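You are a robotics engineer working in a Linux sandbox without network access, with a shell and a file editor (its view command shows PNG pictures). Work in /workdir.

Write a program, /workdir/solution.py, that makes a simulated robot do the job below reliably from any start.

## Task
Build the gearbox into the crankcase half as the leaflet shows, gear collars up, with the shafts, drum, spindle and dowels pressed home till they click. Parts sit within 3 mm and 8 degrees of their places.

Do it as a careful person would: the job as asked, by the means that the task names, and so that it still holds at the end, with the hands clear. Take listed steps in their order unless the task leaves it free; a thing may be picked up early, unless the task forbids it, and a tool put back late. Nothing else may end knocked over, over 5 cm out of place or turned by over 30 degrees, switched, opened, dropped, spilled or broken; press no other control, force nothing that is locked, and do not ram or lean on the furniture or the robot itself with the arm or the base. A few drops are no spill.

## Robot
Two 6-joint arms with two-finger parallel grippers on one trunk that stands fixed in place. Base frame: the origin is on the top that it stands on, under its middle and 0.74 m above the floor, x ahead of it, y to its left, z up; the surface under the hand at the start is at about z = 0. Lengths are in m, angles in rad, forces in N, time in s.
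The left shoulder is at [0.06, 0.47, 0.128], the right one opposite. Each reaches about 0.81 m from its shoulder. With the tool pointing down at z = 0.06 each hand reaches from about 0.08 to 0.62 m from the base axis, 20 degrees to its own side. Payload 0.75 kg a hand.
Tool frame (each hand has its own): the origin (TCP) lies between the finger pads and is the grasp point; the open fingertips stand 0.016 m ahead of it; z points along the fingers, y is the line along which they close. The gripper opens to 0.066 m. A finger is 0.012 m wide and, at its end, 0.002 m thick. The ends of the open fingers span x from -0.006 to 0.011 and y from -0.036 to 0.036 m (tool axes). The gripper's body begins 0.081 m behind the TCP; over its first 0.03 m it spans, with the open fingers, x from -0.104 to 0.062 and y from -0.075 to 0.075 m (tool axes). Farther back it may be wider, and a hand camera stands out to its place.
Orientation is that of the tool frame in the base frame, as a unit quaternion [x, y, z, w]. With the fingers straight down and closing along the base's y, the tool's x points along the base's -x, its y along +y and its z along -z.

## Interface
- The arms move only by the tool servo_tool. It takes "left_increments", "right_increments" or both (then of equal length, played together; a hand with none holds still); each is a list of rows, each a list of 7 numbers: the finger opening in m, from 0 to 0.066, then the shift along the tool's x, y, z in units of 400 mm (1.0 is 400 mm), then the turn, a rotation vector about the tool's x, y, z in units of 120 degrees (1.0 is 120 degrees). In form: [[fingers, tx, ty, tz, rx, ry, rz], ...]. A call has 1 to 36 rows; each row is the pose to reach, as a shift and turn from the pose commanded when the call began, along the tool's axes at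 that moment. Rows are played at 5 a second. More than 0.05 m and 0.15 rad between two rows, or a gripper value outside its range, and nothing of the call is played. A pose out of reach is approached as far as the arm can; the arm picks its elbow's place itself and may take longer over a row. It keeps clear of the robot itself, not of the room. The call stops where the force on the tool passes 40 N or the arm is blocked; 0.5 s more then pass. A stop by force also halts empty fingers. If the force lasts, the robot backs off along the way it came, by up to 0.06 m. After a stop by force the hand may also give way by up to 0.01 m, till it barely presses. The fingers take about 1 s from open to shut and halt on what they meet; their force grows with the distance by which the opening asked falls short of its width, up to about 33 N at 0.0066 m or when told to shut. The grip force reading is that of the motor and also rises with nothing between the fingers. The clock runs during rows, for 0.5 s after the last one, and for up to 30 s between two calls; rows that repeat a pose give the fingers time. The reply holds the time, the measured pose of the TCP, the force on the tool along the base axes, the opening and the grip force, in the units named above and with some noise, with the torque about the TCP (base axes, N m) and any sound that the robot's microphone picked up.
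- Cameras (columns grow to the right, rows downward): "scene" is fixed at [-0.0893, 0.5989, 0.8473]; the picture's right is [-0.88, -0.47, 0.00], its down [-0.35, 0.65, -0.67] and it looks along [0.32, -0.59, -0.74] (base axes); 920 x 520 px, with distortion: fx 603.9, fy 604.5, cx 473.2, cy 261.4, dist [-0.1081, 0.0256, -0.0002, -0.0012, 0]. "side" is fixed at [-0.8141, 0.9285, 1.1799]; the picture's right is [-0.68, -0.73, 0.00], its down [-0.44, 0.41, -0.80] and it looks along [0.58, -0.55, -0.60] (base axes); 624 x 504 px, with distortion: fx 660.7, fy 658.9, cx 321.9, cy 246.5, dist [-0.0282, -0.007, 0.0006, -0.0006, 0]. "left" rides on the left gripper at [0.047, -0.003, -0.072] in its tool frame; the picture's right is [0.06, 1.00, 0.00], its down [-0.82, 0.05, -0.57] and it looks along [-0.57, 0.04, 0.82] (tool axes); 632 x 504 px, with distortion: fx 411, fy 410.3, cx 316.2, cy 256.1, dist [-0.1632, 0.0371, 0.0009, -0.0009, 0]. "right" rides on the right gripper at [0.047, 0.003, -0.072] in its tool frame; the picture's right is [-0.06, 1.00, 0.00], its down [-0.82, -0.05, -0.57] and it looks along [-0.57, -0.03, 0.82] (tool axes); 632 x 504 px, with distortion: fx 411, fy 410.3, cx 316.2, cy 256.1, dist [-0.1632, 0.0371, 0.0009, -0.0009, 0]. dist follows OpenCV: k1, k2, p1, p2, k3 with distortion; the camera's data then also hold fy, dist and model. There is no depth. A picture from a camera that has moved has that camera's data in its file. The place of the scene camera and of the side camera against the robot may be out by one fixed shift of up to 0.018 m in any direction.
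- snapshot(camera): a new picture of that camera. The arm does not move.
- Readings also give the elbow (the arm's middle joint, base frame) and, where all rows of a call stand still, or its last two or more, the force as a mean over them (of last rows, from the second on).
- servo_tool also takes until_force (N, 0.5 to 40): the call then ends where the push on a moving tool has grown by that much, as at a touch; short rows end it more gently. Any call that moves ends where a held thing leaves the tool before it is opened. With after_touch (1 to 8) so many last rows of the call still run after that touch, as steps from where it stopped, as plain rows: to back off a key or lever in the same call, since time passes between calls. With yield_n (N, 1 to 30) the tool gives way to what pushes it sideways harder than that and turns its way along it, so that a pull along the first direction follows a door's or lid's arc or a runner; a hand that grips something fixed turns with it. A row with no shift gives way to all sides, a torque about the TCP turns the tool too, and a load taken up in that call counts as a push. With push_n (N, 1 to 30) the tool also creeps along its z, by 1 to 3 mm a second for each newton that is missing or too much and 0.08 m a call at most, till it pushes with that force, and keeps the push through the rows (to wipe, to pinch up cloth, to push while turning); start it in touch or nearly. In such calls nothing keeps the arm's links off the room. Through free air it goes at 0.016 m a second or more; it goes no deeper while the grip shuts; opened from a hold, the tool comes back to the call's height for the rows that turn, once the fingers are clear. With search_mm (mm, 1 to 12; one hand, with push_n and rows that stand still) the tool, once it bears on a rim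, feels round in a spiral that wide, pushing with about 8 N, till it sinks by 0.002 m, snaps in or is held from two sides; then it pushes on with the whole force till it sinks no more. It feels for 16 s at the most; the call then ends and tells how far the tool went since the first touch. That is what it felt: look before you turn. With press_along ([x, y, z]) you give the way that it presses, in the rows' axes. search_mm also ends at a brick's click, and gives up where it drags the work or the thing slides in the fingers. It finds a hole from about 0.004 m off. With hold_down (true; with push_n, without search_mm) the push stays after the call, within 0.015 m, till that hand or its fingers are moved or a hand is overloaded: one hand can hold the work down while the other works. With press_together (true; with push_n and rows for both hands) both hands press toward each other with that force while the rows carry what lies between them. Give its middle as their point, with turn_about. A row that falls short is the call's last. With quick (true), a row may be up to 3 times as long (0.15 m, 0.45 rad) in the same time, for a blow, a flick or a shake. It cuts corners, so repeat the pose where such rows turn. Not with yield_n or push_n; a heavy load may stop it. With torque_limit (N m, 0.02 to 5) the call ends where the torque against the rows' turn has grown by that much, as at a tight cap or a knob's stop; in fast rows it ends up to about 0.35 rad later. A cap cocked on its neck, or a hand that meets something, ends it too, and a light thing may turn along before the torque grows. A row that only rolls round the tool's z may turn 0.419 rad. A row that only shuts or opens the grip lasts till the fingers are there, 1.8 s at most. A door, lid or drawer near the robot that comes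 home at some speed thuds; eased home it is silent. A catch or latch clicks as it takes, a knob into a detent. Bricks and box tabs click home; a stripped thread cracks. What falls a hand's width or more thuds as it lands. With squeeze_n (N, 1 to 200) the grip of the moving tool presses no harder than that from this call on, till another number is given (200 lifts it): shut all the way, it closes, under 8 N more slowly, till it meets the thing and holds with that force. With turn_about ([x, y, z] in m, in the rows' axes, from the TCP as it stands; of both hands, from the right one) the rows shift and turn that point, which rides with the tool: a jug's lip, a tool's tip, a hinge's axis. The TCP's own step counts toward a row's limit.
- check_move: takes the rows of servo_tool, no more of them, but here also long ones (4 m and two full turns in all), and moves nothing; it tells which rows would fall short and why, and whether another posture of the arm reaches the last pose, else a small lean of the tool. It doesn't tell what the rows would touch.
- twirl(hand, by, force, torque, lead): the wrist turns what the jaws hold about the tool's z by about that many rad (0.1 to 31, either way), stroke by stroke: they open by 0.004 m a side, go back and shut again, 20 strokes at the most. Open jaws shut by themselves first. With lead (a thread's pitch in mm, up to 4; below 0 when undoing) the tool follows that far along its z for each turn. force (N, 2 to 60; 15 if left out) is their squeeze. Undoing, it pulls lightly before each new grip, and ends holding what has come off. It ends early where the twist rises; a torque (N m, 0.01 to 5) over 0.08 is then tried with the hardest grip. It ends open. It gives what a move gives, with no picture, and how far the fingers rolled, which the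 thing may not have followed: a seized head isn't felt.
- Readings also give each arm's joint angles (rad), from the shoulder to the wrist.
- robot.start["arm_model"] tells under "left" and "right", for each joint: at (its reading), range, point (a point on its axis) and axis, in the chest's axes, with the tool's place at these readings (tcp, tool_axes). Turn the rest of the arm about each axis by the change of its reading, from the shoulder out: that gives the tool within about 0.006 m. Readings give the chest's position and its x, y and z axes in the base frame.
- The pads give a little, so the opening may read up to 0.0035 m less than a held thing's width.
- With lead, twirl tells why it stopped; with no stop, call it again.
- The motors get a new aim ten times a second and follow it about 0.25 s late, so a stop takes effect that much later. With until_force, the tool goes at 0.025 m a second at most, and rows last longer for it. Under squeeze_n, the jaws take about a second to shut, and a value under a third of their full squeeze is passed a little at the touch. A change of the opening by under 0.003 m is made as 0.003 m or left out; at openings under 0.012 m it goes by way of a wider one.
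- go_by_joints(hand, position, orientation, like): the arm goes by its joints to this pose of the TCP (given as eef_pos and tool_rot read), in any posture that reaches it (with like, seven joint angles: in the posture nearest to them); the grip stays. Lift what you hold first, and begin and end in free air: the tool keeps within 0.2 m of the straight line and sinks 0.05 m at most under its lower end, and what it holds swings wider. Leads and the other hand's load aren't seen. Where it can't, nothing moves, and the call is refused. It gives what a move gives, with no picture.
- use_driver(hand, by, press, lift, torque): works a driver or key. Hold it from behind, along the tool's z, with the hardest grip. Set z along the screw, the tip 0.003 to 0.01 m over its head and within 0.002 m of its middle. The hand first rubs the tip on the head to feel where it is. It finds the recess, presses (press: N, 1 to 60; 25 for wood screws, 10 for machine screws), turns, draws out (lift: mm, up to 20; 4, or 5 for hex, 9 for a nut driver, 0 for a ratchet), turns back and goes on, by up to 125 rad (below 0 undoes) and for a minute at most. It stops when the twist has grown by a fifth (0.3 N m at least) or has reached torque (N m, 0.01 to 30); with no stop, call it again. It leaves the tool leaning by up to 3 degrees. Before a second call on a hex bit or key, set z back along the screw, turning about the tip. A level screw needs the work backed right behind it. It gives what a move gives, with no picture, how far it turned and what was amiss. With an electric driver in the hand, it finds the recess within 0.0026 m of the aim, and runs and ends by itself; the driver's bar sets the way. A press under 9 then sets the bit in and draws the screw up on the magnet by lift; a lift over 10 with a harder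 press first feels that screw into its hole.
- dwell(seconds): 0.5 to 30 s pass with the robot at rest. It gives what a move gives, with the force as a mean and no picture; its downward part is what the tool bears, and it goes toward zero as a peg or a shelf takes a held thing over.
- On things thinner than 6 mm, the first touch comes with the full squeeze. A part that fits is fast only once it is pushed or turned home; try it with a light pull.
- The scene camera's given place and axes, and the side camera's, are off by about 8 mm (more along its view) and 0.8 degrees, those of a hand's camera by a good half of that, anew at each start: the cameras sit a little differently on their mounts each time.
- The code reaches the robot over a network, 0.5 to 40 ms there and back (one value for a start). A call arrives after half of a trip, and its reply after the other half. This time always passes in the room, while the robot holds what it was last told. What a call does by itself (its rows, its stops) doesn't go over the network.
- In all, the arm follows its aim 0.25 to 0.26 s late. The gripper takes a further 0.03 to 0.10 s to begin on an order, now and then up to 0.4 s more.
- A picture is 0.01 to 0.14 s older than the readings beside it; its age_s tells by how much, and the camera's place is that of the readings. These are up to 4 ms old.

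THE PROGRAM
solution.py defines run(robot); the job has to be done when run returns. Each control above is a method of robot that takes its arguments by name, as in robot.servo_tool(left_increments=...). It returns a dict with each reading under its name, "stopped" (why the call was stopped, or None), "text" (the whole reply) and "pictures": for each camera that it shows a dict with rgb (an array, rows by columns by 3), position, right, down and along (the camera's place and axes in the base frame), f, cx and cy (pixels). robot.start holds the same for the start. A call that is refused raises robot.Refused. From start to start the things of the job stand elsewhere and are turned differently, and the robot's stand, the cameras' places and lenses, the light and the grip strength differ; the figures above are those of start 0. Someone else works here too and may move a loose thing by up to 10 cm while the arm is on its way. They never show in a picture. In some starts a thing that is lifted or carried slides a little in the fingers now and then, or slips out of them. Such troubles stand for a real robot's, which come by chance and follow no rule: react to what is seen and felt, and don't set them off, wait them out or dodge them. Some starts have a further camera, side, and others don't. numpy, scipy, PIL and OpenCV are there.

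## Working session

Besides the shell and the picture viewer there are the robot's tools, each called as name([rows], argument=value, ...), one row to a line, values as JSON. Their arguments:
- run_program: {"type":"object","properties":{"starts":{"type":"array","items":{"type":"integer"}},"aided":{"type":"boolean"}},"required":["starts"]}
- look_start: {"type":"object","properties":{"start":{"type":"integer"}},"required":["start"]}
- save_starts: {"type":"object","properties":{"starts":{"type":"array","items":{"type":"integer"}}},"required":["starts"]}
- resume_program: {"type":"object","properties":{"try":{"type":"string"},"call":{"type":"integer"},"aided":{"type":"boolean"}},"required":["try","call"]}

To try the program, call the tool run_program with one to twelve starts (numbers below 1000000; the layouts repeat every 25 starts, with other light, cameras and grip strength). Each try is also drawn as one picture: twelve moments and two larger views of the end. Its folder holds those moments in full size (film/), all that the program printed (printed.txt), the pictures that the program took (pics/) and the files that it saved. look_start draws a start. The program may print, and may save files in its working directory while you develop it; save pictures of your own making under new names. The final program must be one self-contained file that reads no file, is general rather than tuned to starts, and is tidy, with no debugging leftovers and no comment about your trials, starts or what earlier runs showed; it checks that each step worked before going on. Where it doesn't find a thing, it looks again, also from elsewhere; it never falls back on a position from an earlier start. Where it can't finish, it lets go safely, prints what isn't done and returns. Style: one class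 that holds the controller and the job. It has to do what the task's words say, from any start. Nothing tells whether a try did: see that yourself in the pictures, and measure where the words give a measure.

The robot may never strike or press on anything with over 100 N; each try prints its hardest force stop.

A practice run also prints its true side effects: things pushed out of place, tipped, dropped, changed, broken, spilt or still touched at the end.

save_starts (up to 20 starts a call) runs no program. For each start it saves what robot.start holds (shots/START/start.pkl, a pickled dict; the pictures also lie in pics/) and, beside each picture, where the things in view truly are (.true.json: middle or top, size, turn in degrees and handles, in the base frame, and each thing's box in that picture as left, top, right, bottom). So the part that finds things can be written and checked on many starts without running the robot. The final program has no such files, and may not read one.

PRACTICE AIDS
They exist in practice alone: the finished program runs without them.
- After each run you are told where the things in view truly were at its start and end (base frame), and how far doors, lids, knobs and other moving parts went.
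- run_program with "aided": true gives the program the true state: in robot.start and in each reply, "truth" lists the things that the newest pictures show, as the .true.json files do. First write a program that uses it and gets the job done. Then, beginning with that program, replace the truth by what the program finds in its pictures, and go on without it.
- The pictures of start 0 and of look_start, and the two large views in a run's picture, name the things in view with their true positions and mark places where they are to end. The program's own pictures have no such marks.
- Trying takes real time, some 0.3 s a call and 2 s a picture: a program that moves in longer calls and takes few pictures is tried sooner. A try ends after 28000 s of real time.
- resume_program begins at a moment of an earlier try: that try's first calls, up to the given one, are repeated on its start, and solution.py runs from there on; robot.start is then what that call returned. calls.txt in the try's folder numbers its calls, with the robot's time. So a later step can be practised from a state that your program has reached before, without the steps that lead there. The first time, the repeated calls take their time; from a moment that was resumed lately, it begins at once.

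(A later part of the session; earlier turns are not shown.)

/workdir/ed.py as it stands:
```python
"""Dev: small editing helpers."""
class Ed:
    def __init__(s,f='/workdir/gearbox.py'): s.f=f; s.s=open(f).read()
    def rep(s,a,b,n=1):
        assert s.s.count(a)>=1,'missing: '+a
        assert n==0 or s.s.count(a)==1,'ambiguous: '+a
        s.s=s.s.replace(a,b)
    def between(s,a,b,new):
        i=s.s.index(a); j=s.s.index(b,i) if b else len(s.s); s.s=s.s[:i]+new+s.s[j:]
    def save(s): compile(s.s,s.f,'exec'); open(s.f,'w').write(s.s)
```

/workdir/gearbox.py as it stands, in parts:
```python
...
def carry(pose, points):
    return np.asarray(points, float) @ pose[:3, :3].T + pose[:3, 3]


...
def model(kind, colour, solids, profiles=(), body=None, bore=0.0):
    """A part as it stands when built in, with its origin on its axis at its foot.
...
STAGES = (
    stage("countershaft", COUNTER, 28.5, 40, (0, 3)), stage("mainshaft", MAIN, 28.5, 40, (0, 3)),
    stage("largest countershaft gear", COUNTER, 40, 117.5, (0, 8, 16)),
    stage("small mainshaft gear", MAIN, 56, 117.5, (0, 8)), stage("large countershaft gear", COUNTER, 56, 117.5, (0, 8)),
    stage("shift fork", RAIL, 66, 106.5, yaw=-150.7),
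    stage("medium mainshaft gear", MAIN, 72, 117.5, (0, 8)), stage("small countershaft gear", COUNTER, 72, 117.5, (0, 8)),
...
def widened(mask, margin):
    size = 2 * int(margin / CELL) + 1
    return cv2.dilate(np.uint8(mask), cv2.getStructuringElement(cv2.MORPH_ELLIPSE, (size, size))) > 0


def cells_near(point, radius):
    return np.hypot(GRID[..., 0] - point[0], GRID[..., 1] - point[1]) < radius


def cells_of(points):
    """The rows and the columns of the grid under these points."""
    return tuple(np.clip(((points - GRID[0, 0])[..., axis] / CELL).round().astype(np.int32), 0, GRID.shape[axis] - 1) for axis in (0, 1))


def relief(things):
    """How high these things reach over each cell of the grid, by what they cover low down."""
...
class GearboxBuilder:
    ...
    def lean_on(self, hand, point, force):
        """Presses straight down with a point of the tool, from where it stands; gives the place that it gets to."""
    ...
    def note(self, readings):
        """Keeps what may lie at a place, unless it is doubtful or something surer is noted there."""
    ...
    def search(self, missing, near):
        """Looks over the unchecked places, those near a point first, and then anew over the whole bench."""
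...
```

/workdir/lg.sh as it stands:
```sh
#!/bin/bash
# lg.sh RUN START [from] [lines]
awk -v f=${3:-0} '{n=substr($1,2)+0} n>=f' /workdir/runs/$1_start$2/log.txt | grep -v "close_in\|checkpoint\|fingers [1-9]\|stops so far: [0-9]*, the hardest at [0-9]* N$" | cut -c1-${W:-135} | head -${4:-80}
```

```bash
cd /workdir && for s in 113 115; do n=$(grep -m1 "seat moved" <(awk '/checkpoint 17/{f=1} f' runs/042_start$s/log.txt) | sed 's/^\[\([0-9]*\).*/\1/'); ./lg.sh 042 $s $((n-8)) 26 | cut -c1-150; echo; done; grep -h -B1 -A1 "snap" <(for r in runs/04[23]*/log.txt; do awk '/checkpoint 17/{f=1} f' $r; done) | grep "lean" | cut -c1-100 | head -60
```

```text
[1263 1560s]    TAP from [ 0.2 -0.6  3.4] to [ 1.  -2.3  0.1] q2 2.10
[1264 1561s]      lean 4 [ 0.2 -1.8 -0.4] F [1. 1. 5.]
[1265 1562s]      lean 6 [ 0.4 -1.1 -1.1] F [2. 4. 7.]
[1266 1563s]      lean 8 [-0.4 -1.5 -7.6] F [2. 3. 6.]
[1266 1563s]    lower 0 to 48.4 got 46.8
[1270 1569s]    drift [ 0.3 -1.7  0.3] 0.32
[1270 1569s]    seat moved [-0.3  0.4  1.9] rot [ 0.2  0.3 -0.4] tilt 0.5 found 0.42  drop 4.0 -> up 1.9
[1273 1576s]    drift [-0.1 -0.6  0.1] 0.54
[1278 1579s]    TAP from [-0.3  0.2  4. ] to [1.2 0.4 1.9] q2 1.46
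[1279 1580s]      lean 4 [ 1.  -0.4  1.3] F [-2. -3.  8.]
[1280 1581s]      lean 6 [ 1.2 -1.6  1. ] F [-2. -4. 11.]
[1281 1582s]      lean 12 [ 1.1 -1.8  0.9] F [-2. -2. 18.]
[1282 1583s]      lean 17 [ 1.1 -1.9  0.8] F [-3. -5. 22.]
[1283 1584s]      lean 21 [ 0.9 -2.   0.7] F [-2. -3. 26.]
[1284 1585s]      lean 25 [ 0.8 -2.   0.6] F [-3. -5. 29.]
[1287 1604s] plan case dowel [329.6 -26.9  57. ] axis [-0. -0. -1.] cost 17.9 left (90, -60) to [200.  -8.   5.] 16s
[1290 1613s]    rest moved [-1.4 -3.1  1.3] rot [ 0.1 -0.  -0.1] tilt 180.0 found 0.46  
[1292 1615s]    rest moved [-0.1  0.1  0.7] rot [ 0.1 -0.  -0.1] tilt 180.0 found 0.46  
[1298 1617s]    fingers 0 -> 8.4 tool moved [ 0.4 -0.2  0.1]
[1300 1619s]    held moved [-0.5  0.2  0.5] rot [-0.   0.6  0.1] tilt 179.4 found 0.65  w 8.4
[1303 1624s]    held moved [-0.   0.1  0.1] rot [-0.   0.1 -0. ] tilt 89.4 found 0.77  w 8.4
[1307 1628s]    TAP from [-0.1 -0.3  4.8] to [0.2 0.2 0.6] q2 1.87
[1309 1629s]      lean 3 [ 0.5 -0.5  0.6] F [ 1. -1.  9.]
[1309 1629s]    lower 2 to 4.5 got 5.6
[1313 1639s] plan case dowel [200. -20.   5.] axis [-0. -1.  0.] cost 8.7 right (90, 45) to [329.6 -26.9  45. ] 7s
[1316 1645s]    rest moved [ 1.5  2.  -0.6] rot [ 0.6 -0.   0.6] tilt 90.0 found 0.57  

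[727 921s]    TAP from [ 0.1 -0.2  5.2] to [0.1 0.4 0.3] q2 1.62
[728 922s]      lean 4 [-0.  -0.6 -0.5] F [-3. -6.  9.]
[729 923s]      lean 6 [-0.1 -0.9 -0.9] F [-3. -5. 11.]
[730 925s]      lean 8 [-0.5 -2.2 -7.6] F [-2. -2.  9.]
[730 925s]    lower 0 to 49.4 got 47.8
[734 930s]    drift [-0.6  0.5  0.1] 0.61
[734 930s]    seat moved [0.1 0.1 0.6] rot [-0.  -0.1  0. ] tilt 0.1 found 0.47  drop 4.0 -> up 0.6
[737 939s]    drift [0.4 0.5 0. ] 0.54
[742 943s]    TAP from [-0.4 -0.3  2.7] to [-0.8 -0.3  2.6] q2 1.20
[743 944s]      lean 4 [-0.9 -1.7  2.2] F [-3. -6.  7.]
[744 945s]      lean 6 [-0.8 -2.2  1.8] F [-1. -3. 10.]
[745 946s]      lean 12 [-0.6 -2.2  1.6] F [-3. -4. 16.]
[746 948s]      lean 17 [-0.6 -2.2  1.5] F [-1. -3. 21.]
[747 949s]      lean 21 [-0.6 -2.2  1.2] F [-2. -3. 26.]
[748 950s]      lean 25 [-0.7 -2.3  0.9] F [ 0. -0. 32.]
[751 978s] plan case dowel [317.7  73.5  57. ] axis [-0. -0. -1.] cost 18.6 right (-139, -60) to [ 200. -112.    5.] 25s
[753 986s]    rest moved [-0.4  1.3  0.4] rot [-0.1  0.   0. ] tilt 180.0 found 0.52  
[755 988s]    rest moved [-0.1  0.2  0.5] rot [ 0. -0. -0.] tilt 180.0 found 0.51  
[760 991s]    fingers 0 -> 8.3 tool moved [ 0.5 -0.7 -1. ]
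[762 993s]    held moved [-0.9 -0.9  0.2] rot [-0.   3.8 -0. ] tilt 177.1 found 0.68  w 8.6
[764 997s]    held moved [-0.2 -0.2  0.1] rot [-0.1  0.1 -0.1] tilt 89.7 found 0.64  w 8.6
[773 1003s]    TAP from [-0.5 -0.1  4.3] to [1.  4.2 2.1] q2 2.32
[774 1004s]    lower 1 to 4.5 got 5.4
[778 1029s] plan case dowel [ 200. -100.    5.] axis [0. 1. 0.] cost 8.3 left (-90, 35) to [317.7  73.5  45. ] 22s
[781 1036s]    rest moved [ 0.2  4.9 -0.6] rot [ 0.1 -0.   0.2] tilt 90.0 found 0.28  
[783 1038s]    rest moved [ 0.4  4.2 -1.3] rot [-0.1  0.  -0.2] tilt 90.0 found 0.64  

[1470 1745s]      lean 6 [ 2.7 -2.1  2. ] F [-1.  2. 10.]
[1471 1746s]      lean 12 [ 3.  -1.7  0.8] F [-3.  5. 15.]
[1654 1980s]      lean 12 [-0.5 -1.2  2.3] F [-2. -2. 16.]
[1655 1982s]      lean 17 [-0.3 -1.7  1.3] F [-2. -3. 21.]
[926 1173s]      lean 6 [ 1.4 -0.5  1.6] F [-3.  4. 11.]
[927 1174s]      lean 12 [ 1.4 -0.1  0.7] F [-1.  2. 17.]
[1080 1397s]      lean 21 [4.1 0.7 1.5] F [-2. -2. 26.]
[1081 1398s]      lean 25 [4.2 0.4 0.8] F [-7. -5. 27.]
[906 1236s]      lean 6 [1.6 1.1 3. ] F [-5. -8. 11.]
[907 1237s]      lean 12 [1.4 0.2 1.7] F [-5. -9. 17.]
[1050 1380s]      lean 12 [-0.2 -1.9  1.1] F [-3. -2. 16.]
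[1051 1380s]      lean 17 [-0.3 -2.5  0.4] F [-0. -0. 22.]
[1475 1816s]      lean 6 [0.4 0.7 2.2] F [-4. -5.  9.]
[1476 1817s]      lean 12 [0.1 0.4 0.9] F [-3. -4. 17.]
[1526 1881s]      lean 6 [0.7 0.6 1. ] F [ 1.  0. 12.]
[1527 1882s]      lean 12 [0.5 0.4 0.4] F [ 0.  0. 20.]
[826 1112s]      lean 6 [ 0.9 -0.1  2.6] F [-3. -6.  9.]
[827 1112s]      lean 12 [ 0.4 -0.4  1.5] F [-1. -1. 17.]
[1074 1438s]      lean 6 [2.4 1.6 0.5] F [-2. -3.  8.]
[1075 1439s]      lean 12 [ 2.5  1.  -1.1] F [-5. -5. 15.]
[872 1167s]      lean 6 [ 0.5 -1.5  1. ] F [-1.  3. 12.]
[873 1168s]      lean 12 [-0.1 -0.7 -0.2] F [-1.  2. 18.]
[956 1344s]      lean 6 [1.1 1.1 1.3] F [-1. -2. 11.]
[957 1345s]      lean 12 [-0.1  0.2  0.4] F [ 0.  0. 19.]
[895 1171s]      lean 12 [ 2.3 -3.7  1.1] F [-3.  7. 16.]
[896 1172s]      lean 17 [ 2.6 -3.5  0. ] F [-4.  7. 21.]
[968 1273s]      lean 6 [1.2 0.4 1. ] F [-4. -3.  9.]
[969 1274s]      lean 12 [ 1.   0.4 -0.1] F [-2. -1. 15.]
[943 1292s]      lean 6 [1.  1.  1.4] F [-2.  3. 10.]
[944 1293s]      lean 12 [0.7 1.3 0.3] F [ 0. -0. 17.]
[871 1180s]      lean 12 [ 3.1 -1.1 -0.2] F [-1.  2. 17.]
[872 1181s]      lean 17 [ 3.1 -1.2 -1.4] F [-1.  2. 21.]
[988 1331s]      lean 12 [1.  0.5 2.8] F [-5. -8. 18.]
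[989 1332s]      lean 17 [0.7 0.5 1.7] F [-1. -3. 27.]
```

```bash
cd /workdir && cat > tmp/t21.py <<'E'
import re,glob,sys,numpy as np
for f in sorted(sum((glob.glob(f'runs/{p}*/log.txt') for p in sys.argv[1:]),[])):
    run=f.split('/')[1]; on=False; press=None; snap=False; up=''; feel=[]
    def flush():
        global press,snap
        if press: print(run[:3],run[9:],'up',up,'feel',feel[-2:],'|',' '.join(press),'SNAP'*snap)
        press=None; snap=False
    seated=False
    for l in open(f):
        if '] plan ' in l or 'STAGE' in l: flush(); on='plan case dowel' in l; seated=False; feel=[]
        if not on: continue
        if ' seat moved' in l: seated=True; up=l.split()[-1]
        if 'TAP from' in l and seated: flush(); press=[]
        if 'snap' in l: snap=True
        m=re.search(r'lean (\d+) \[(.*?)\] F \[(.*?)\]',l)
        if m:
            p=np.array(m.group(2).split(),float); F=np.array(m.group(3).split(),float)
            if press is not None: press.append('%d:%.1f'%(F[2],p[2])+('(%.0f,%.0f)'%(p[0],p[1]) if m.group(1) in('12',) else ''))
            else: feel.append(float(p[2]))
E
python tmp/t21.py 039 040 042 043
```

```text
039 10 up 0.1 feel [1.0, -7.0] | 3:-7.9 
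039 10 up 0.1 feel [1.0, -7.0] | 1:-10.3 
039 11 up 0.4 feel [-3.3, -7.9] | 11:0.0 18:-0.1(0,-0) 24:-0.1 28:-0.2 34:-0.3 
039 11 up 1.0 feel [-2.3, -7.5] | 9:1.8 16:0.4(1,-3) SNAP
039 11 up 0.4 feel [-1.1, -6.6] | 11:0.2 19:-1.0(0,-1) SNAP
039 14 up 0.0 feel [-0.4, -4.1] | 11:2.3 17:2.0(1,2) 21:1.9 27:1.8 29:1.8 
039 14 up 0.0 feel [-0.4, -4.1] | 10:1.2 17:1.1(-1,-0) 24:1.1 29:1.0 34:1.2 
039 14 up 1.1 feel [-1.3, -7.8] | 10:0.8 19:-0.1(-0,0) SNAP
039 14 up -0.1 feel [0.4, -6.2] | 11:0.9 19:0.9(0,0) 23:0.8 27:0.8 34:0.7 
039 14 up 0.4 feel [-1.1, -6.0] | 11:1.1 19:0.8(1,-1) 22:0.0 SNAP
042 106 up 0.3 feel [-6.1] | 8:3.8 10:3.6 17:3.6(-0,-0) 24:3.6 29:3.7 31:3.6 
042 106 up 9.9 feel [-4.4, -5.3] | 5:2.2 10:2.0 15:0.8(3,-2) SNAP
042 106 up 0.4 feel [-4.0] | 6:2.7 10:2.5 16:2.4(4,3) 23:2.3 27:2.3 32:2.1 
042 106 up 0.4 feel [-4.0] | 8:2.4 15:2.2(2,2) 21:1.9 25:1.8 30:1.7 
042 106 up 0.4 feel [-4.0] | 9:2.4 16:1.9(-0,-1) 20:1.8 25:1.8 28:1.9 
042 106 up 0.6 feel [-0.0, -6.5] | 8:2.7 10:2.5 16:2.3(-0,-1) 21:1.3 SNAP
042 107 up 0.8 feel [-1.5, -6.3] | 11:2.6 11:2.2 17:1.9(0,-1) 23:1.8 27:1.8 35:1.7 
042 107 up 0.6 feel [-2.2, -8.6] | 9:1.8 11:1.6 17:0.7(1,-0) SNAP
042 107 up -0.0 feel [-6.7] | 5:1.3 9:1.2 18:1.0(3,2) 21:0.9 28:0.8 28:0.7 
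042 107 up -0.0 feel [-6.7] | 10:0.9 16:0.7(0,-1) 24:0.6 28:0.6 30:0.5 
042 107 up -0.1 feel [-5.6] | 5:2.5 8:2.2 15:1.9(4,1) 21:1.7 26:1.5 27:0.8 SNAP
042 108 up 0.7 feel [-1.7, -9.1] | 9:2.2 10:2.1 17:2.0(0,-0) 22:1.9 27:1.9 31:1.9 
042 108 up 1.1 feel [-0.7, -7.1] | 7:3.1 11:3.0 17:1.7(1,0) SNAP
042 108 up 0.8 feel [0.5, -4.1] | 8:1.7 11:1.3 16:1.1(-0,-2) 22:0.4 SNAP
042 113 up 1.9 feel [-1.1, -7.6] | 8:1.3 11:1.0 18:0.9(1,-2) 22:0.8 26:0.7 29:0.6 
042 113 up 0.4 feel [-4.2, -6.8] | 8:1.2 11:0.9 18:0.9(0,0) 22:0.9 28:0.9 33:0.8 
042 113 up 1.0 feel [-0.0, -7.4] | 8:2.3 9:2.2 17:0.9(0,0) SNAP
042 113 up 1.3 feel [-0.3, -5.0] | 9:1.2 12:1.0 20:0.4(0,0) SNAP
042 115 up 0.6 feel [-0.9, -7.6] | 7:2.2 10:1.8 16:1.6(-1,-2) 21:1.5 26:1.2 32:0.9 
042 115 up 0.7 feel [-5.6] | 8:3.0 9:2.6 17:1.5(0,-0) SNAP
042 115 up 0.4 feel [-1.4, -6.9] | 2:-0.6 8:-0.9 15:-1.1(3,1) 21:-1.3 27:-1.4 29:-1.5 
042 115 up 0.4 feel [-1.4, -6.9] | 6:-0.7 15:-1.0(2,-0) 20:-1.2 26:-1.4 30:-1.4 
042 115 up 0.4 feel [-1.4, -6.9] | 6:-0.9 15:-1.2(3,-1) 22:-1.4 25:-1.4 27:-1.5 
042 115 up 0.4 feel [-1.4, -7.8] | 5:0.7 8:0.5 15:-1.1(2,1) SNAP
043 110 up 0.9 feel [0.2, -5.0] | 9:3.6 12:3.5 19:2.9(0,0) 23:2.9 25:3.0 32:3.0 
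043 110 up 0.9 feel [0.2, -5.0] | 9:2.7 17:2.7(-0,-1) 22:2.6 28:2.7 32:2.6 
043 110 up 0.7 feel [-0.4, -4.1] | 10:1.2 12:1.0 18:-0.2(-0,-1) SNAP
043 110 up 1.4 feel [-5.7] | 4:1.8 7:1.4 15:0.8(3,-0) 21:0.6 26:0.4 28:0.4 
043 110 up 1.4 feel [-5.7] | 11:1.3 19:0.4(-0,0) SNAP
043 111 up 0.4 feel [-0.4, -7.9] | 9:1.5 12:1.4 17:1.3(-0,-0) 23:1.2 25:1.1 33:1.0 
043 111 up 0.4 feel [-0.4, -6.0] | 5:1.7 10:1.5 16:1.1(2,-4) 21:0.0 SNAP
043 111 up 0.7 feel [-1.3, -7.5] | 7:1.1 9:1.0 15:-0.1(1,0) SNAP
043 112 up 0.2 feel [-4.4, -4.6] | 11:0.7 13:0.6 17:0.5(1,1) 25:0.4 28:0.4 35:0.3 
043 112 up 0.2 feel [-4.4, -4.6] | 12:0.4 19:0.3(1,0) 23:0.3 29:0.3 34:0.3 
043 112 up 0.6 feel [-1.2, -7.2] | 9:1.6 10:1.4 17:0.3(1,1) SNAP
043 112 up 0.2 feel [-1.1, -8.6] | 8:0.3 10:0.2 17:0.3(-1,-0) 21:0.3 27:0.4 28:0.3 
043 114 up 0.4 feel [0.1, -6.9] | 6:0.9 9:0.7 20:0.6(2,4) 23:0.4 28:0.3 30:0.3 
043 114 up 0.4 feel [0.1, -6.9] | 11:0.2 16:0.2(0,-0) 22:0.1 27:0.1 34:-0.0 
043 114 up 0.7 feel [-7.3] | 6:0.3 8:0.0 17:-0.2(3,-1) 21:-1.4 SNAP
043 116 up 0.3 feel [-1.5, -5.0] | 2:-0.7 7:-0.8 16:-0.9(2,-1) 22:-1.1 26:-1.1 31:-1.2 
043 116 up 0.3 feel [-1.5, -5.0] | 12:-0.4 19:-0.4(1,-1) 23:-0.5 27:-0.7 31:-0.7 
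043 116 up 0.4 feel [-0.0, -6.6] | 10:3.5 12:3.3 18:2.8(1,0) 27:1.7 SNAP
043 134 up -0.0 feel [-4.2, -4.3] | 1:-3.4 3:-12.2 17:-12.4(2,-1) 22:-12.4 27:-12.4 26:-12.3 
043 134 up -0.0 feel [-4.2, -4.3] | 3:-12.6 
043 134 up -0.0 feel [-4.2, -4.3] | 8:-12.8 
```

```bash
cd /workdir && cp gearbox.py tmp/gearbox_v10.py && cat > tmp/e60.py <<'E'
from ed import Ed
e=Ed()
e.rep("find=None, built=False, fallen=False, ends_known=False) for stage in STAGES]","find=None, hand=None, built=False, fallen=False, ends_known=False)\n                      for stage in STAGES]")
e.rep('''        """Gives each part that isn't built in the find that suits it best, or none."""
        parts = [part for part in self.parts if not part.built and part is not self.held]
        scores = np.array([[find.readings.get(part.name, (0,))[0] + 0.001 * (find is part.find) for find in self.finds]
                           + [0.01] * len(parts) for part in parts])
''','''        """Gives each part that isn't built in the find that suits it best, or none.

        A part that has been in the fingers can't be a thing that has lain on the bench all along.
        """
        parts = [part for part in self.parts if not part.built and part is not self.held]
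        untouched = self.filled & ~widened(relief([*self.fixtures, *self.racks.values()]) > 0, 22)
        scores = np.array([[(find.readings.get(part.name, (0,))[0] + 0.001 * (find is part.find))
                            * (part.hand is None or not untouched[cells_of(find.centre)]) for find in self.finds]
                           + [0.01] * len(parts) for part in parts])
''')
e.rep('''        known = [*self.fixtures, *self.racks.values(), *(part for part in self.parts if part.pose is not None)]
        strange = cv2.blur(np.float32(self.filled & ~widened(relief(known) > 0, 22)), (8, 8))[::8, ::8] > 0.4
''','''        known = widened(relief([part for part in self.parts if part.pose is not None]) > 0, 22)
        strange = cv2.blur(np.float32(untouched & ~known), (8, 8))[::8, ::8] > 0.4
''')
e.rep('''        self.finds = [find for find in self.finds if find is not part.find]
        part.find, part.built = self.note(''','''        self.finds = [find for find in self.finds if find is not part.find]
        self.filled = self.filled & ~cells_near(carry(pose, part.model.middle), 20)
        part.find, part.built = self.note(''')
e.rep('''        self.mishaps.pop()
        part.pose = part.pose @ lined_up
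''','''        self.mishaps.pop()
        self.filled = self.filled & ~widened(relief([part]) > 0, 22)
        part.pose = part.pose @ lined_up
''')
e.rep('''        for force in (6, 12, 17, 21, 25):''','''        for force in (8, 13, 17, 21, 25, 28):''')
e.rep('''        self.opening[hand], touched = 0, False
        for _ in range(3):''','''        self.opening[hand], touched, tolerance = 0, False, 0.0
        for _ in range(4):''')
e.rep("self.lean_on(hand, tip, 4)[2] > aim[2] - 5","self.lean_on(hand, tip, 7)[2] > aim[2] - 5")
e.rep('''            if clicked or np.hypot(bore[0], bore[1]) < 2.5 and abs(bore[2]) < 4:
                break
''','''            if clicked or np.hypot(bore[0], bore[1]) < tolerance and abs(bore[2]) < 4:
                break
            tolerance += 1.5
''')
e.save()
E
python -m tmp.e60 && grep -n "part.hand\b" gearbox.py | head -40 && python -m tmp.t4 042_start106
```

```text
1401:                            * (part.hand is None or not untouched[cells_of(find.centre)]) for find in self.finds]
1563:        part.hand, part.width, part.clarity = hand, self.width(hand), 0.7
1571:        hand = part.hand
1584:        hand, middle = part.hand, part.model.middle
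1599:        place = carry(self.tool(part.hand), foot)
1601:            before, place = place, self.lean_on(part.hand, foot, force)
1612:        hand = part.hand
1626:            self.glide(part.hand, pose @ part.grip, 5)
1627:            view = self.look(part.hand)
1637:        hand, release, limit = part.hand, None, 0.0
1675:        hand, stance = min(stances, key=lambda option: self.stance_cost(*option, (0,), 30, part) + 2 * (option[0] != part.hand))
1712:        self.lay_down(part, min(places, key=lambda pose: self.stance_cost(part.hand, pose @ part.grip, (part.width + 8,), 40, part)))
1717:        self.rise(part.hand, 145)
1736:        hand, seat = part.hand, self.insert(part, goal)
1749:        hand, tool, seat = part.hand, self.tool(part.hand), self.case @ part.stage.seat
042_start106 leaflet [509.8  24.2] w 432 missing ['kick pinion'] low [('countershaft', 1.1), ('small mainsh', 0.89), ('medium mains', 0.89), ('shift fork', 1.06), ('shift drum', 1.14), ('case dowel', 1.2), ('case dowel', 1.18)] spare [('case dowel', 0.86, [255.0, 9.0])] 14s
```

run_program(starts=[117,118,119,120,122,139,141])

```text
start 117: the program ran to its end; ended at 2643 s after 1148 calls; force stops 0; side effects: none; picture: runs/044_start117/film.png
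truly, at the start (base frame, m): largest countershaft gear middle [0.192, -0.151, 0.008], turned 62.0 degrees; large countershaft gear middle [0.303, -0.343, 0.008], turned -33.0 degrees; small countershaft gear middle [0.077, -0.299, 0.008], turned 132.0 degrees; smallest countershaft gear middle [0.412, -0.43, 0.007], turned 156.0 degrees; small mainshaft gear middle [0.271, 0.283, 0.008], turned 156.0 degrees; medium mainshaft gear middle [0.353, 0.305, 0.008], turned -92.0 degrees; large mainshaft gear middle [0.552, 0.256, 0.007], turned -83.0 degrees; kick pinion middle [0.136, -0.015, 0.005], turned 101.0 degrees; shift fork middle [0.15, 0.327, 0.008], turned 59.0 degrees; shift fork middle [0.119, 0.21, 0.008], turned 97.0 degrees; thrust washer middle [0.471, -0.246, 0.025], turned -88.0 degrees; thrust washer middle [0.473, -0.302, 0.025], turned -88.0 degrees; oil strainer middle [0.427, -0.311, 0.033], turned -88.0 degrees; mainshaft middle [0.485, 0.351, 0.051], turned -98.0 degrees; countershaft middle [0.478, 0.301, 0.051], turned -98.0 degrees; shift drum middle [0.3, 0.212, 0.015], turned 17.0 degrees
truly, at the end (base frame, m): largest countershaft gear middle [0.325, -0.04, 0.048], turned -34.0 degrees; large countershaft gear middle [0.325, -0.04, 0.064], turned 156.0 degrees; small countershaft gear middle [-0.008, -0.327, 0.008], turned 139.0 degrees; smallest countershaft gear middle [0.412, -0.43, 0.007], turned 156.0 degrees; small mainshaft gear middle [0.325, 0.0, 0.064], turned -10.0 degrees; medium mainshaft gear middle [0.325, 0.0, 0.08], turned 100.0 degrees; large mainshaft gear middle [0.557, 0.259, 0.007], turned -83.0 degrees; kick pinion middle [0.136, -0.015, 0.005], turned 101.0 degrees; shift fork middle [0.344, -0.03, 0.074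], turned -151.0 degrees; shift fork middle [0.119, 0.21, 0.008], turned 97.0 degrees; thrust washer middle [0.471, -0.246, 0.025], turned -88.0 degrees; thrust washer middle [0.473, -0.302, 0.025], turned -88.0 degrees; oil strainer middle [0.427, -0.311, 0.033], turned -88.0 degrees; mainshaft middle [0.325, 0.0, 0.073], turned 140.0 degrees; countershaft middle [0.325, -0.04, 0.073], turned 162.0 degrees; shift drum middle [0.3, 0.212, 0.015], turned 17.0 degrees
Not built in: small countershaft gear, shift fork, large mainshaft gear, smallest countershaft gear, thrust washer, thrust washer, kick spindle, shift drum, kick pinion, oil strainer, case dowel, case dowel

start 118: the program ran to its end; ended at 2377 s after 1253 calls; force stops 0; side effects: none; picture: runs/044_start118/film.png
truly, at the start (base frame, m): largest countershaft gear middle [0.514, -0.055, 0.008], turned 8.0 degrees; large countershaft gear middle [0.323, -0.191, 0.008], turned -9.0 degrees; small countershaft gear middle [0.099, -0.153, 0.008], turned 165.0 degrees; smallest countershaft gear middle [0.324, -0.296, 0.007], turned 170.0 degrees; small mainshaft gear middle [0.241, -0.063, 0.008], turned 58.0 degrees; medium mainshaft gear middle [0.328, 0.332, 0.008], turned -123.0 degrees; large mainshaft gear middle [0.201, 0.183, 0.007], turned -106.0 degrees; kick pinion middle [0.37, 0.174, 0.005], turned 81.0 degrees; shift fork middle [0.086, 0.245, 0.008], turned 81.0 degrees; shift fork middle [0.189, 0.01, 0.008], turned 88.0 degrees; thrust washer middle [0.48, -0.218, 0.025], turned -95.0 degrees; thrust washer middle [0.475, -0.274, 0.025], turned -95.0 degrees; oil strainer middle [0.429, -0.278, 0.033], turned -95.0 degrees; mainshaft middle [0.457,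 0.368, 0.051], turned -85.0 degrees; countershaft middle [0.462, 0.318, 0.051], turned -85.0 degrees; shift drum middle [0.68, 0.284, 0.015], turned -161.0 degrees
truly, at the end (base frame, m): largest countershaft gear middle [0.375, -0.04, 0.048], turned 86.0 degrees; large countershaft gear middle [0.375, -0.04, 0.064], turned -110.0 degrees; small countershaft gear middle [0.375, -0.04, 0.08], turned 96.0 degrees; smallest countershaft gear middle [0.375, -0.04, 0.095], turned -8.0 degrees; small mainshaft gear middle [0.375, 0.0, 0.064], turned 97.0 degrees; medium mainshaft gear middle [0.375, 0.0, 0.08], turned 49.0 degrees; large mainshaft gear middle [0.375, 0.0, 0.095], turned 12.0 degrees; kick pinion middle [0.352, -0.078, 0.05], turned -3.0 degrees; shift fork middle [0.394, -0.01, 0.09], turned 151.0 degrees; shift fork middle [0.394, -0.029, 0.074], turned -153.0 degrees; thrust washer middle [0.375, 0.0, 0.102], turned -31.0 degrees; thrust washer middle [0.375, -0.04, 0.102], turned -21.0 degrees; oil strainer middle [0.332, 0.022, 0.044], turned -91.0 degrees; mainshaft middle [0.375, 0.0, 0.073], turned 125.0 degrees; countershaft middle [0.375, -0.04, 0.073], turned 154.0 degrees; shift drum middle [0.438, -0.02, 0.068], turned 1.0 degrees
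The gearbox is built.

start 119: the program ran to its end; ended at 1592 s after 880 calls; force stops 0; side effects: none; picture: runs/044_start119/film.png
truly, at the start (base frame, m): largest countershaft gear middle [0.478, -0.385, 0.008], turned -115.0 degrees; large countershaft gear middle [0.206, -0.296, 0.008], turned -31.0 degrees; small countershaft gear middle [0.255, -0.436, 0.008], turned 147.0 degrees; smallest countershaft gear middle [0.509, -0.073, 0.007], turned 165.0 degrees; small mainshaft gear middle [0.156, 0.084, 0.008], turned 60.0 degrees; medium mainshaft gear middle [0.532, 0.121, 0.008], turned -145.0 degrees; large mainshaft gear middle [0.58, 0.3, 0.007], turned 6.0 degrees; kick pinion middle [0.106, 0.136, 0.005], turned -75.0 degrees; shift fork middle [0.21, 0.242, 0.008], turned -173.0 degrees; shift fork middle [0.355, 0.219, 0.008], turned -34.0 degrees; thrust washer middle [0.41, -0.21, 0.025], turned -97.0 degrees; thrust washer middle [0.403, -0.266, 0.025], turned -97.0 degrees; oil strainer middle [0.357, -0.269, 0.033], turned -97.0 degrees; mainshaft middle [0.48, 0.347, 0.051], turned -81.0 degrees; countershaft middle [0.488, 0.297, 0.051], turned -81.0 degrees; shift drum middle [0.378, 0.327, 0.015], turned 9.0 degrees
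truly, at the end (base frame, m): largest countershaft gear middle [0.375, -0.04, 0.048], turned 37.0 degrees; large countershaft gear middle [0.375, -0.04, 0.064], turned 177.0 degrees; small countershaft gear middle [0.375, -0.04, 0.08], turned 85.0 degrees; smallest countershaft gear middle [0.375, -0.04, 0.095], turned -118.0 degrees; small mainshaft gear middle [0.375, 0.0, 0.064], turned 140.0 degrees; medium mainshaft gear middle [0.375, 0.0, 0.08], turned 113.0 degrees; large mainshaft gear middle [0.375, 0.0, 0.095], turned -46.0 degrees; kick pinion middle [0.351, -0.078, 0.05], turned -154.0 degrees; shift fork middle [0.394, -0.01, 0.09], turned 150.0 degrees; shift fork middle [0.394, -0.029, 0.074], turned -151.0 degrees; thrust washer middle [0.375, 0.0, 0.102], turned -9.0 degrees; thrust washer middle [0.375, -0.04, 0.102], turned 159.0 degrees; oil strainer middle [0.332, 0.022, 0.044], turned 90.0 degrees; mainshaft middle [0.375, 0.0, 0.073], turned 158.0 degrees; countershaft middle [0.375, -0.04, 0.073], turned 154.0 degrees; shift drum middle [0.438, -0.02, 0.068], turned 138.0 degrees
The gearbox is built.

start 120: the program ran to its end; ended at 2053 s after 1072 calls; force stops 0; side effects: none; picture: runs/044_start120/film.png
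truly, at the start (base frame, m): largest countershaft gear middle [0.156, -0.114, 0.008], turned -149.0 degrees; large countershaft gear middle [0.318, -0.349, 0.008], turned -127.0 degrees; small countershaft gear middle [0.237, -0.441, 0.008], turned 114.0 degrees; smallest countershaft gear middle [0.585, -0.304, 0.007], turned 36.0 degrees; small mainshaft gear middle [0.488, -0.062, 0.008], turned 8.0 degrees; medium mainshaft gear middle [0.199, 0.164, 0.008], turned 98.0 degrees; large mainshaft gear middle [0.312, 0.149, 0.007], turned 85.0 degrees; kick pinion middle [0.142, 0.3, 0.005], turned -11.0 degrees; shift fork middle [0.248, 0.246, 0.008], turned 76.0 degrees; shift fork middle [0.178, 0.014, 0.008], turned -116.0 degrees; thrust washer middle [0.476, -0.26, 0.025], turned -94.0 degrees; thrust washer middle [0.472, -0.316, 0.025], turned -94.0 degrees; oil strainer middle [0.425, -0.32, 0.033], turned -94.0 degrees; mainshaft middle [0.427, 0.299, 0.051], turned -90.0 degrees; countershaft middle [0.427, 0.249, 0.051], turned -90.0 degrees; shift drum middle [0.485, 0.115, 0.015], turned -140.0 degrees
truly, at the end (base frame, m): largest countershaft gear middle [0.325, -0.09, 0.048], turned 132.0 degrees; large countershaft gear middle [0.325, -0.09, 0.064], turned 101.0 degrees; small countershaft gear middle [0.325, -0.09, 0.08], turned 43.0 degrees; smallest countershaft gear middle [0.325, -0.09, 0.095], turned 74.0 degrees; small mainshaft gear middle [0.325, -0.05, 0.064], turned -91.0 degrees; medium mainshaft gear middle [0.325, -0.05, 0.08], turned -151.0 degrees; large mainshaft gear middle [0.325, -0.05, 0.095], turned 166.0 degrees; kick pinion middle [0.301, -0.128, 0.05], turned -87.0 degrees; shift fork middle [0.344, -0.08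, 0.074], turned -151.0 degrees; shift fork middle [0.344, -0.06, 0.09], turned 150.0 degrees; thrust washer middle [0.325, -0.05, 0.102], turned 20.0 degrees; thrust washer middle [0.325, -0.09, 0.102], turned -10.0 degrees; oil strainer middle [0.282, -0.028, 0.044], turned 90.0 degrees; mainshaft middle [0.325, -0.05, 0.073], turned 123.0 degrees; countershaft middle [0.325, -0.09, 0.073], turned 149.0 degrees; shift drum middle [0.388, -0.07, 0.068], turned -34.0 degrees
The gearbox is built.

start 122: the program ran to its end; ended at 1723 s after 932 calls; force stops 0; side effects: none; picture: runs/044_start122/film.png
truly, at the start (base frame, m): largest countershaft gear middle [0.095, -0.117, 0.008], turned -146.0 degrees; large countershaft gear middle [0.647, -0.28, 0.008], turned 64.0 degrees; small countershaft gear middle [0.253, -0.381, 0.008], turned -118.0 degrees; smallest countershaft gear middle [0.188, -0.029, 0.007], turned -158.0 degrees; small mainshaft gear middle [0.096, 0.047, 0.008], turned 45.0 degrees; medium mainshaft gear middle [0.227, 0.241, 0.008], turned -9.0 degrees; large mainshaft gear middle [0.104, 0.23, 0.007], turned -166.0 degrees; kick pinion middle [0.46, 0.118, 0.005], turned 2.0 degrees; shift fork middle [0.57, 0.276, 0.008], turned -41.0 degrees; shift fork middle [0.184, 0.118, 0.008], turned -169.0 degrees; thrust washer middle [0.442, -0.263, 0.025], turned -99.0 degrees; thrust washer middle [0.433, -0.318, 0.025], turned -99.0 degrees; oil strainer middle [0.387, -0.319, 0.033], turned -99.0 degrees; mainshaft middle [0.404, 0.339, 0.051], turned -95.0 degrees; countershaft middle [0.4, 0.289, 0.051], turned -95.0 degrees; shift drum middle [0.423, -0.078, 0.023], turned -49.0 degrees
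truly, at the end (base frame, m): largest countershaft gear middle [0.325, -0.04, 0.048], turned 137.0 degrees; large countershaft gear middle [0.325, -0.04, 0.064], turned 96.0 degrees; small countershaft gear middle [0.325, -0.04, 0.085], turned 127.0 degrees; smallest countershaft gear middle [0.188, -0.029, 0.007], turned -158.0 degrees; small mainshaft gear middle [0.325, 0.0, 0.064], turned 118.0 degrees; medium mainshaft gear middle [0.325, 0.0, 0.08], turned 113.0 degrees; large mainshaft gear middle [0.104, 0.23, 0.007], turned -166.0 degrees; kick pinion middle [0.46, 0.118, 0.005], turned 2.0 degrees; shift fork middle [0.343, -0.028, 0.08], turned -155.0 degrees; shift fork middle [0.184, 0.118, 0.008], turned -169.0 degrees; thrust washer middle [0.442, -0.263, 0.025], turned -99.0 degrees; thrust washer middle [0.433, -0.318, 0.025], turned -99.0 degrees; oil strainer middle [0.387, -0.319, 0.033], turned -99.0 degrees; mainshaft middle [0.325, 0.0, 0.073], turned 103.0 degrees; countershaft middle [0.325, -0.04, 0.073], turned 100.0 degrees; shift drum middle [0.423, -0.078, 0.023], turned -49.0 degrees
Not built in: small countershaft gear, shift fork, large mainshaft gear, smallest countershaft gear, thrust washer, thrust washer, kick spindle, shift drum, kick pinion, oil strainer, case dowel, case dowel

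start 139: the program ran to its end; ended at 2110 s after 1106 calls; force stops 0; side effects: none; picture: runs/044_start139/film.png
truly, at the start (base frame, m): largest countershaft gear middle [0.173, -0.137, 0.008], turned 23.0 degrees; large countershaft gear middle [0.206, -0.254, 0.008], turned -52.0 degrees; small countershaft gear middle [0.253, -0.43, 0.008], turned 46.0 degrees; smallest countershaft gear middle [0.473, -0.129, 0.007], turned -60.0 degrees; small mainshaft gear middle [0.187, -0.057, 0.008], turned 46.0 degrees; medium mainshaft gear middle [0.344, 0.229, 0.008], turned -173.0 degrees; large mainshaft gear middle [0.352, 0.15, 0.007], turned -140.0 degrees; kick pinion middle [0.163, 0.194, 0.005], turned -3.0 degrees; shift fork middle [0.197, 0.021, 0.008], turned -140.0 degrees; shift fork middle [0.057, 0.159, 0.008], turned 62.0 degrees; thrust washer middle [0.472, -0.276, 0.025], turned -103.0 degrees; thrust washer middle [0.459, -0.331, 0.025], turned -103.0 degrees; oil strainer middle [0.412, -0.328, 0.033], turned -103.0 degrees; mainshaft middle [0.466, 0.32, 0.051], turned -102.0 degrees; countershaft middle [0.456, 0.271, 0.051], turned -102.0 degrees; shift drum middle [0.245, 0.299, 0.015], turned -146.0 degrees
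truly, at the end (base frame, m): largest countershaft gear middle [0.325, -0.09, 0.048], turned -77.0 degrees; large countershaft gear middle [0.325, -0.09, 0.064], turned 111.0 degrees; small countershaft gear middle [0.325, -0.09, 0.08], turned -48.0 degrees; smallest countershaft gear middle [0.325, -0.09, 0.095], turned -40.0 degrees; small mainshaft gear middle [0.325, -0.05, 0.064], turned -145.0 degrees; medium mainshaft gear middle [0.325, -0.05, 0.08], turned 47.0 degrees; large mainshaft gear middle [0.325, -0.05, 0.095], turned 157.0 degrees; kick pinion middle [0.301, -0.128, 0.05], turned -56.0 degrees; shift fork middle [0.344, -0.061, 0.09], turned 152.0 degrees; shift fork middle [0.344, -0.079, 0.074], turned -151.0 degrees; thrust washer middle [0.325, -0.05, 0.102], turned 1.0 degrees; thrust washer middle [0.325, -0.09, 0.102], turned -8.0 degrees; oil strainer middle [0.282, -0.028, 0.044], turned 90.0 degrees; mainshaft middle [0.325, -0.05, 0.073], turned 123.0 degrees; countershaft middle [0.325, -0.09, 0.073], turned 142.0 degrees; shift drum middle [0.388, -0.07, 0.068], turned 65.0 degrees
The gearbox is built.

start 141: the program ran to its end; ended at 4858 s after 2081 calls; force stops 5, the hardest at 46 N; side effects: none; picture: runs/044_start141/film.png
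truly, at the start (base frame, m): largest countershaft gear middle [0.155, -0.277, 0.008], turned 69.0 degrees; large countershaft gear middle [0.102, -0.107, 0.008], turned -174.0 degrees; small countershaft gear middle [0.206, -0.365, 0.008], turned 38.0 degrees; smallest countershaft gear middle [0.336, -0.188, 0.007], turned 61.0 degrees; small mainshaft gear middle [0.238, 0.118, 0.008], turned -123.0 degrees; medium mainshaft gear middle [0.322, 0.335, 0.008], turned -12.0 degrees; large mainshaft gear middle [0.526, 0.123, 0.007], turned -6.0 degrees; kick pinion middle [0.224, 0.009, 0.005], turned 146.0 degrees; shift fork middle [0.411, 0.243, 0.008], turned 173.0 degrees; shift fork middle [0.063, 0.309, 0.008], turned 151.0 degrees; thrust washer middle [0.433, -0.287, 0.025], turned -104.0 degrees; thrust washer middle [0.419, -0.341, 0.025], turned -104.0 degrees; oil strainer middle [0.373, -0.338, 0.033], turned -104.0 degrees; mainshaft middle [0.508, 0.36, 0.051], turned -97.0 degrees; countershaft middle [0.502, 0.311, 0.051], turned -97.0 degrees; shift drum middle [0.239, 0.216, 0.015], turned 166.0 degrees
truly, at the end (base frame, m): largest countershaft gear middle [0.375, -0.04, 0.048], turned -91.0 degrees; large countershaft gear middle [0.375, -0.04, 0.064], turned 97.0 degrees; small countershaft gear middle [0.375, -0.04, 0.08], turned -72.0 degrees; smallest countershaft gear middle [0.375, -0.04, 0.095], turned -19.0 degrees; small mainshaft gear middle [0.375, 0.0, 0.064], turned -18.0 degrees; medium mainshaft gear middle [0.375, 0.0, 0.08], turned 158.0 degrees; large mainshaft gear middle [0.375, 0.0, 0.095], turned -79.0 degrees; kick pinion middle [0.352, -0.078, 0.05], turned 69.0 degrees; shift fork middle [0.394, -0.01, 0.09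], turned 150.0 degrees; shift fork middle [0.394, -0.029, 0.074], turned -151.0 degrees; thrust washer middle [0.375, 0.0, 0.102], turned -10.0 degrees; thrust washer middle [0.375, -0.04, 0.102], turned 161.0 degrees; oil strainer middle [0.332, 0.022, 0.044], turned 90.0 degrees; mainshaft middle [0.375, 0.0, 0.073], turned 153.0 degrees; countershaft middle [0.375, -0.04, 0.073], turned 151.0 degrees; shift drum middle [0.438, -0.02, 0.068], turned 77.0 degrees
Not built in: case dowel
```

```bash
cd /workdir && python taps.py 044; for s in 117 122; do echo "=== $s"; grep -n "STAGE\|plan \|FORGET\|SLIP" runs/044_start$s/log.txt | sed -n '10,45p' | cut -c1-150; done
```

```text
044_start117 CS1. MS3. g1. g1. g1. FK1. g1. g0F g0F g0F L19 g0F L18 g0F L38 g0F g0F L28 g0F L69 g0F L37 g0!! g0!! g0F g0F L9 g0F FAILED L0 [1148 1803s
044_start118 L6 CS1. MS2. g1. g0F g1. g1. FK1. g1. g1. FK1. g1. g1. W1. W1. SP1. DR0F DR1 DR1. PI1 PI1. ST2. DO1pppp DO1 DO2p. DO1pp DO3!S DO1 DO4p. L0 [1251 1978s
044_start119 CS3. MS1. g1. g1. g0!SF g1. FK1. g1. g1. FK1. g1. g1. W1. W1. SP1. DR0!SF DR1. PI1 PI1. ST3. DO2p. DO1p. L0 [878 1439s
044_start120 L7 CS1. MS1. g1. g1. g0!SF g1. FK1. g1. g0F L6 g1. FK1. g2. g1. W1. W1. SP2. DR1. PI1 PI1. ST1. DO1 DO1ppp DO1 DO1pp. DO3p. L0 [1070 1582s
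044_start122 CS1. MS1. g1. g1. g0!SF g0!SF g1. FK1. g1. g1 g1 g1 g1 g1 g1 g1 g1 g1 g1 g1 g1 g1 g1 FAILED L0 [930 1560s
044_start139 CS1. MS1. g1. g1. g1. FK1 FK1. g1. g1. FK1. g1. g1. W1. W1. SP1. DR1. PI1. ST4. DO2ppp DO1 DO2p. DO0F DO0F DO1 DO1ppp DO1 DO1p. L0 [1104 1712s
044_start141 CS1. MS1. g1. g1. g1. FK1. g1. g1. FK1. g0F g0!SF g1. g1. W1. W1. SP2. DR1. PI1. ST1. DO1pp DO1 DO7ppppF L65 DO1 DO1p. DO0!F DO0F L5 DO0!F L29 DO0!F L7 DO0F L37 DO0F L47 DO0F L13 DO0F L30 DO0F L44 DO0!F DO0!F DO0F L29 DO0F L41 DO0F FAILED L0 [2081 3357s
=== 117
133:[306 326s] STAGE 4 large countershaft gear done
135:[306 327s] plan shift fork [150.  326.1   8. ] axis [0. 0. 1.] cost 7.3 left (-80, -30) risk 0 to [363.3 -19.5  65.9] 1s
163:[362 388s] STAGE 5 shift fork done
165:[362 395s] plan medium mainshaft gear [353.8 305.5   8. ] axis [0. 0. 1.] cost 3.3 left (100, 20) risk 0 to [327.5   0.2  71.9] 7s
183:[403 435s] STAGE 6 medium mainshaft gear done
185:[403 437s] plan small countershaft gear [  82.  -301.5    8. ] axis [0. 0. 1.] cost 3.8 right (50, -30) risk 0 to [327.8 -39.8  71.9] 2s
189:[409 444s] FORGET small countershaft gear
191:[411 448s] plan small countershaft gear [  -1.7 -331.2    8. ] axis [0. 0. 1.] cost 12.2 right (30, -40) risk 0 to [327.8 -39.8  71.9] 1s
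208:[427 458s] FORGET small countershaft gear
210:[429 465s] plan small countershaft gear [  -2.6 -331.1    8. ] axis [0. 0. 1.] cost 15.8 right (-150, 50) risk 0 to [327.8 -39.8  71.9] 5s
227:[446 478s] FORGET small countershaft gear
247:[498 582s] plan small countershaft gear [  -3.  -330.8    8. ] axis [0. 0. 1.] cost 24.5 right (30, -40) risk 0 to [327.8 -39.8  71.9] 9s
264:[514 593s] FORGET small countershaft gear
283:[560 709s] plan small countershaft gear [553.9 258.3   8. ] axis [0. 0. 1.] cost 6.0 left (0, 10) risk 0 to [327.8 -39.8  71.9] 6s
290:[576 720s] FORGET small countershaft gear
329:[666 965s] plan small countershaft gear [  -2.4 -332.     8. ] axis [0. 0. 1.] cost 28.1 right (-150, 50) risk 0 to [327.8 -39.8  71.9] 13s
346:[683 975s] FORGET small countershaft gear
349:[688 1003s] plan small countershaft gear [  -2.5 -331.2    8. ] axis [0. 0. 1.] cost 36.3 right (30, -40) risk 0 to [327.8 -39.8  71.9] 20s
366:[704 1011s] FORGET small countershaft gear
395:[771 1168s] plan small countershaft gear [  -3.1 -330.5    8. ] axis [0. 0. 1.] cost 39.7 right (-150, 50) risk 0 to [327.8 -39.8  71.9] 13s
412:[788 1178s] FORGET small countershaft gear
482:[964 1531s] plan small countershaft gear [548.9 258.9   8. ] axis [0. 0. 1.] cost 6.1 left (-40, 10) risk 0 to [327.8 -39.8  71.9] 3s
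489:[980 1541s] FORGET small countershaft gear
527:[1069 1707s] plan small countershaft gear [  -3.1 -330.1    8. ] axis [0. 0. 1.] cost 48.5 right (30, -40) risk 0 to [327.8 -39.8  71.9] 6s
530:[1071 1716s] plan small countershaft gear [  -3.1 -330.1    8. ] axis [0. 0. 1.] cost 51.6 right (-150, 50) risk 0 to [327.8 -39.8  71.9] 6s
533:[1073 1724s] plan small countershaft gear [  -3.1 -330.1    8. ] axis [0. 0. 1.] cost 60.5 right (30, -40) risk 0 to [327.8 -39.8  71.9] 6s
554:[1089 1733s] FORGET small countershaft gear
557:[1091 1741s] plan small countershaft gear [  -2.5 -331.4    8. ] axis [0. 0. 1.] cost 63.9 right (-150, 50) risk 0 to [327.8 -39.8  71.9] 7s
579:[1108 1752s] FORGET small countershaft gear
602:[1130 1793s] plan small countershaft gear [  -2.6 -331.6    8. ] axis [0. 0. 1.] cost 72.5 right (30, -40) risk 0 to [327.8 -39.8  71.9] 6s
623:[1146 1801s] FORGET small countershaft gear
624:[1146 1801s] STAGE 7 small countershaft gear FAILED
=== 122
100:[238 274s] SLIPPED large countershaft gear width 0.0 at [ 652.7 -285.4   43.8]
101:[239 274s] FORGET large countershaft gear
103:[241 281s] plan large countershaft gear [ 652.6 -281.9    8. ] axis [0. 0. 1.] cost 3.3 right (40, 30) risk 0 to [333.8 -39.9  56. ] 2s
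110:[256 289s] SLIPPED large countershaft gear width 0.0 at [ 651.8 -283.9   45.6]
111:[257 290s] FORGET large countershaft gear
113:[259 297s] plan large countershaft gear [ 652.  -281.5    8. ] axis [0. 0. 1.] cost 3.3 right (40, 30) risk 0 to [333.8 -39.9  56. ] 3s
131:[297 327s] STAGE 4 large countershaft gear done
133:[297 327s] plan shift fork [576.1 279.1   8. ] axis [0. 0. 1.] cost 6.6 left (170, -30) risk 0 to [369.4 -19.6  66. ] 1s
164:[362 404s] STAGE 5 shift fork done
166:[362 414s] plan medium mainshaft gear [233.2 240.1   8. ] axis [0. 0. 1.] cost 3.4 left (170, 20) risk 0 to [333.5   0.1  72. ] 10s
186:[403 458s] STAGE 6 medium mainshaft gear done
188:[403 463s] plan small countershaft gear [ 258.7 -381.2    8. ] axis [0. 0. 1.] cost 3.1 right (180, 20) risk 0 to [333.8 -39.9  72. ] 4s
208:[440 526s] plan small countershaft gear [333.6 -39.8  85.4] axis [-0. -0.  1.] cost 3.5 right (70, 20) risk 0 to [333.8 -39.9  72. ] 19s
234:[486 608s] plan small countershaft gear [333.5 -39.9  85.1] axis [-0. -0.  1.] cost 3.5 right (70, 20) risk 0 to [333.8 -39.9  72. ] 29s
255:[526 700s] plan small countershaft gear [333.5 -39.9  85.1] axis [-0.  0.  1.] cost 3.5 right (70, 20) risk 0 to [333.8 -39.9  72. ] 46s
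277:[568 800s] plan small countershaft gear [333.6 -39.9  85.1] axis [-0.  0.  1.] cost 3.6 right (70, 20) risk 0 to [333.8 -39.9  72. ] 47s
297:[603 891s] plan small countershaft gear [333.6 -39.8  85.2] axis [-0.  0.  1.] cost 3.6 right (70, 20) risk 0 to [333.8 -39.9  72. ] 45s
317:[637 986s] plan small countershaft gear [333.6 -39.7  85. ] axis [-0.  0.  1.] cost 3.5 right (70, 20) risk 0 to [333.8 -39.9  72. ] 45s
336:[671 1059s] plan small countershaft gear [333.8 -39.8  85.3] axis [-0.  0.  1.] cost 3.5 right (70, 20) risk 0 to [333.8 -39.9  72. ] 38s
356:[707 1135s] plan small countershaft gear [333.4 -40.   85.5] axis [-0.  0.  1.] cost 3.5 right (70, 20) risk 0 to [333.8 -39.9  72. ] 36s
376:[741 1209s] plan small countershaft gear [333.7 -39.7  85.4] axis [-0. -0.  1.] cost 3.5 right (70, 20) risk 0 to [333.8 -39.9  72. ] 34s
396:[774 1295s] plan small countershaft gear [333.6 -39.8  85.2] axis [-0.  0.  1.] cost 3.6 right (70, 20) risk 0 to [333.8 -39.9  72. ] 46s
416:[808 1372s] plan small countershaft gear [333.5 -39.8  85. ] axis [-0. -0.  1.] cost 3.5 right (70, 20) risk 0 to [333.8 -39.9  72. ] 39s
438:[849 1437s] plan small countershaft gear [333.6 -39.8  85.4] axis [-0. -0.  1.] cost 3.5 right (70, 20) risk 0 to [333.8 -39.9  72. ] 22s
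461:[890 1518s] plan small countershaft gear [333.7 -40.   85.1] axis [-0.  0.  1.] cost 3.6 right (70, 20) risk 0 to [333.8 -39.9  72. ] 41s
483:[930 1560s] STAGE 7 small countershaft gear FAILED
```

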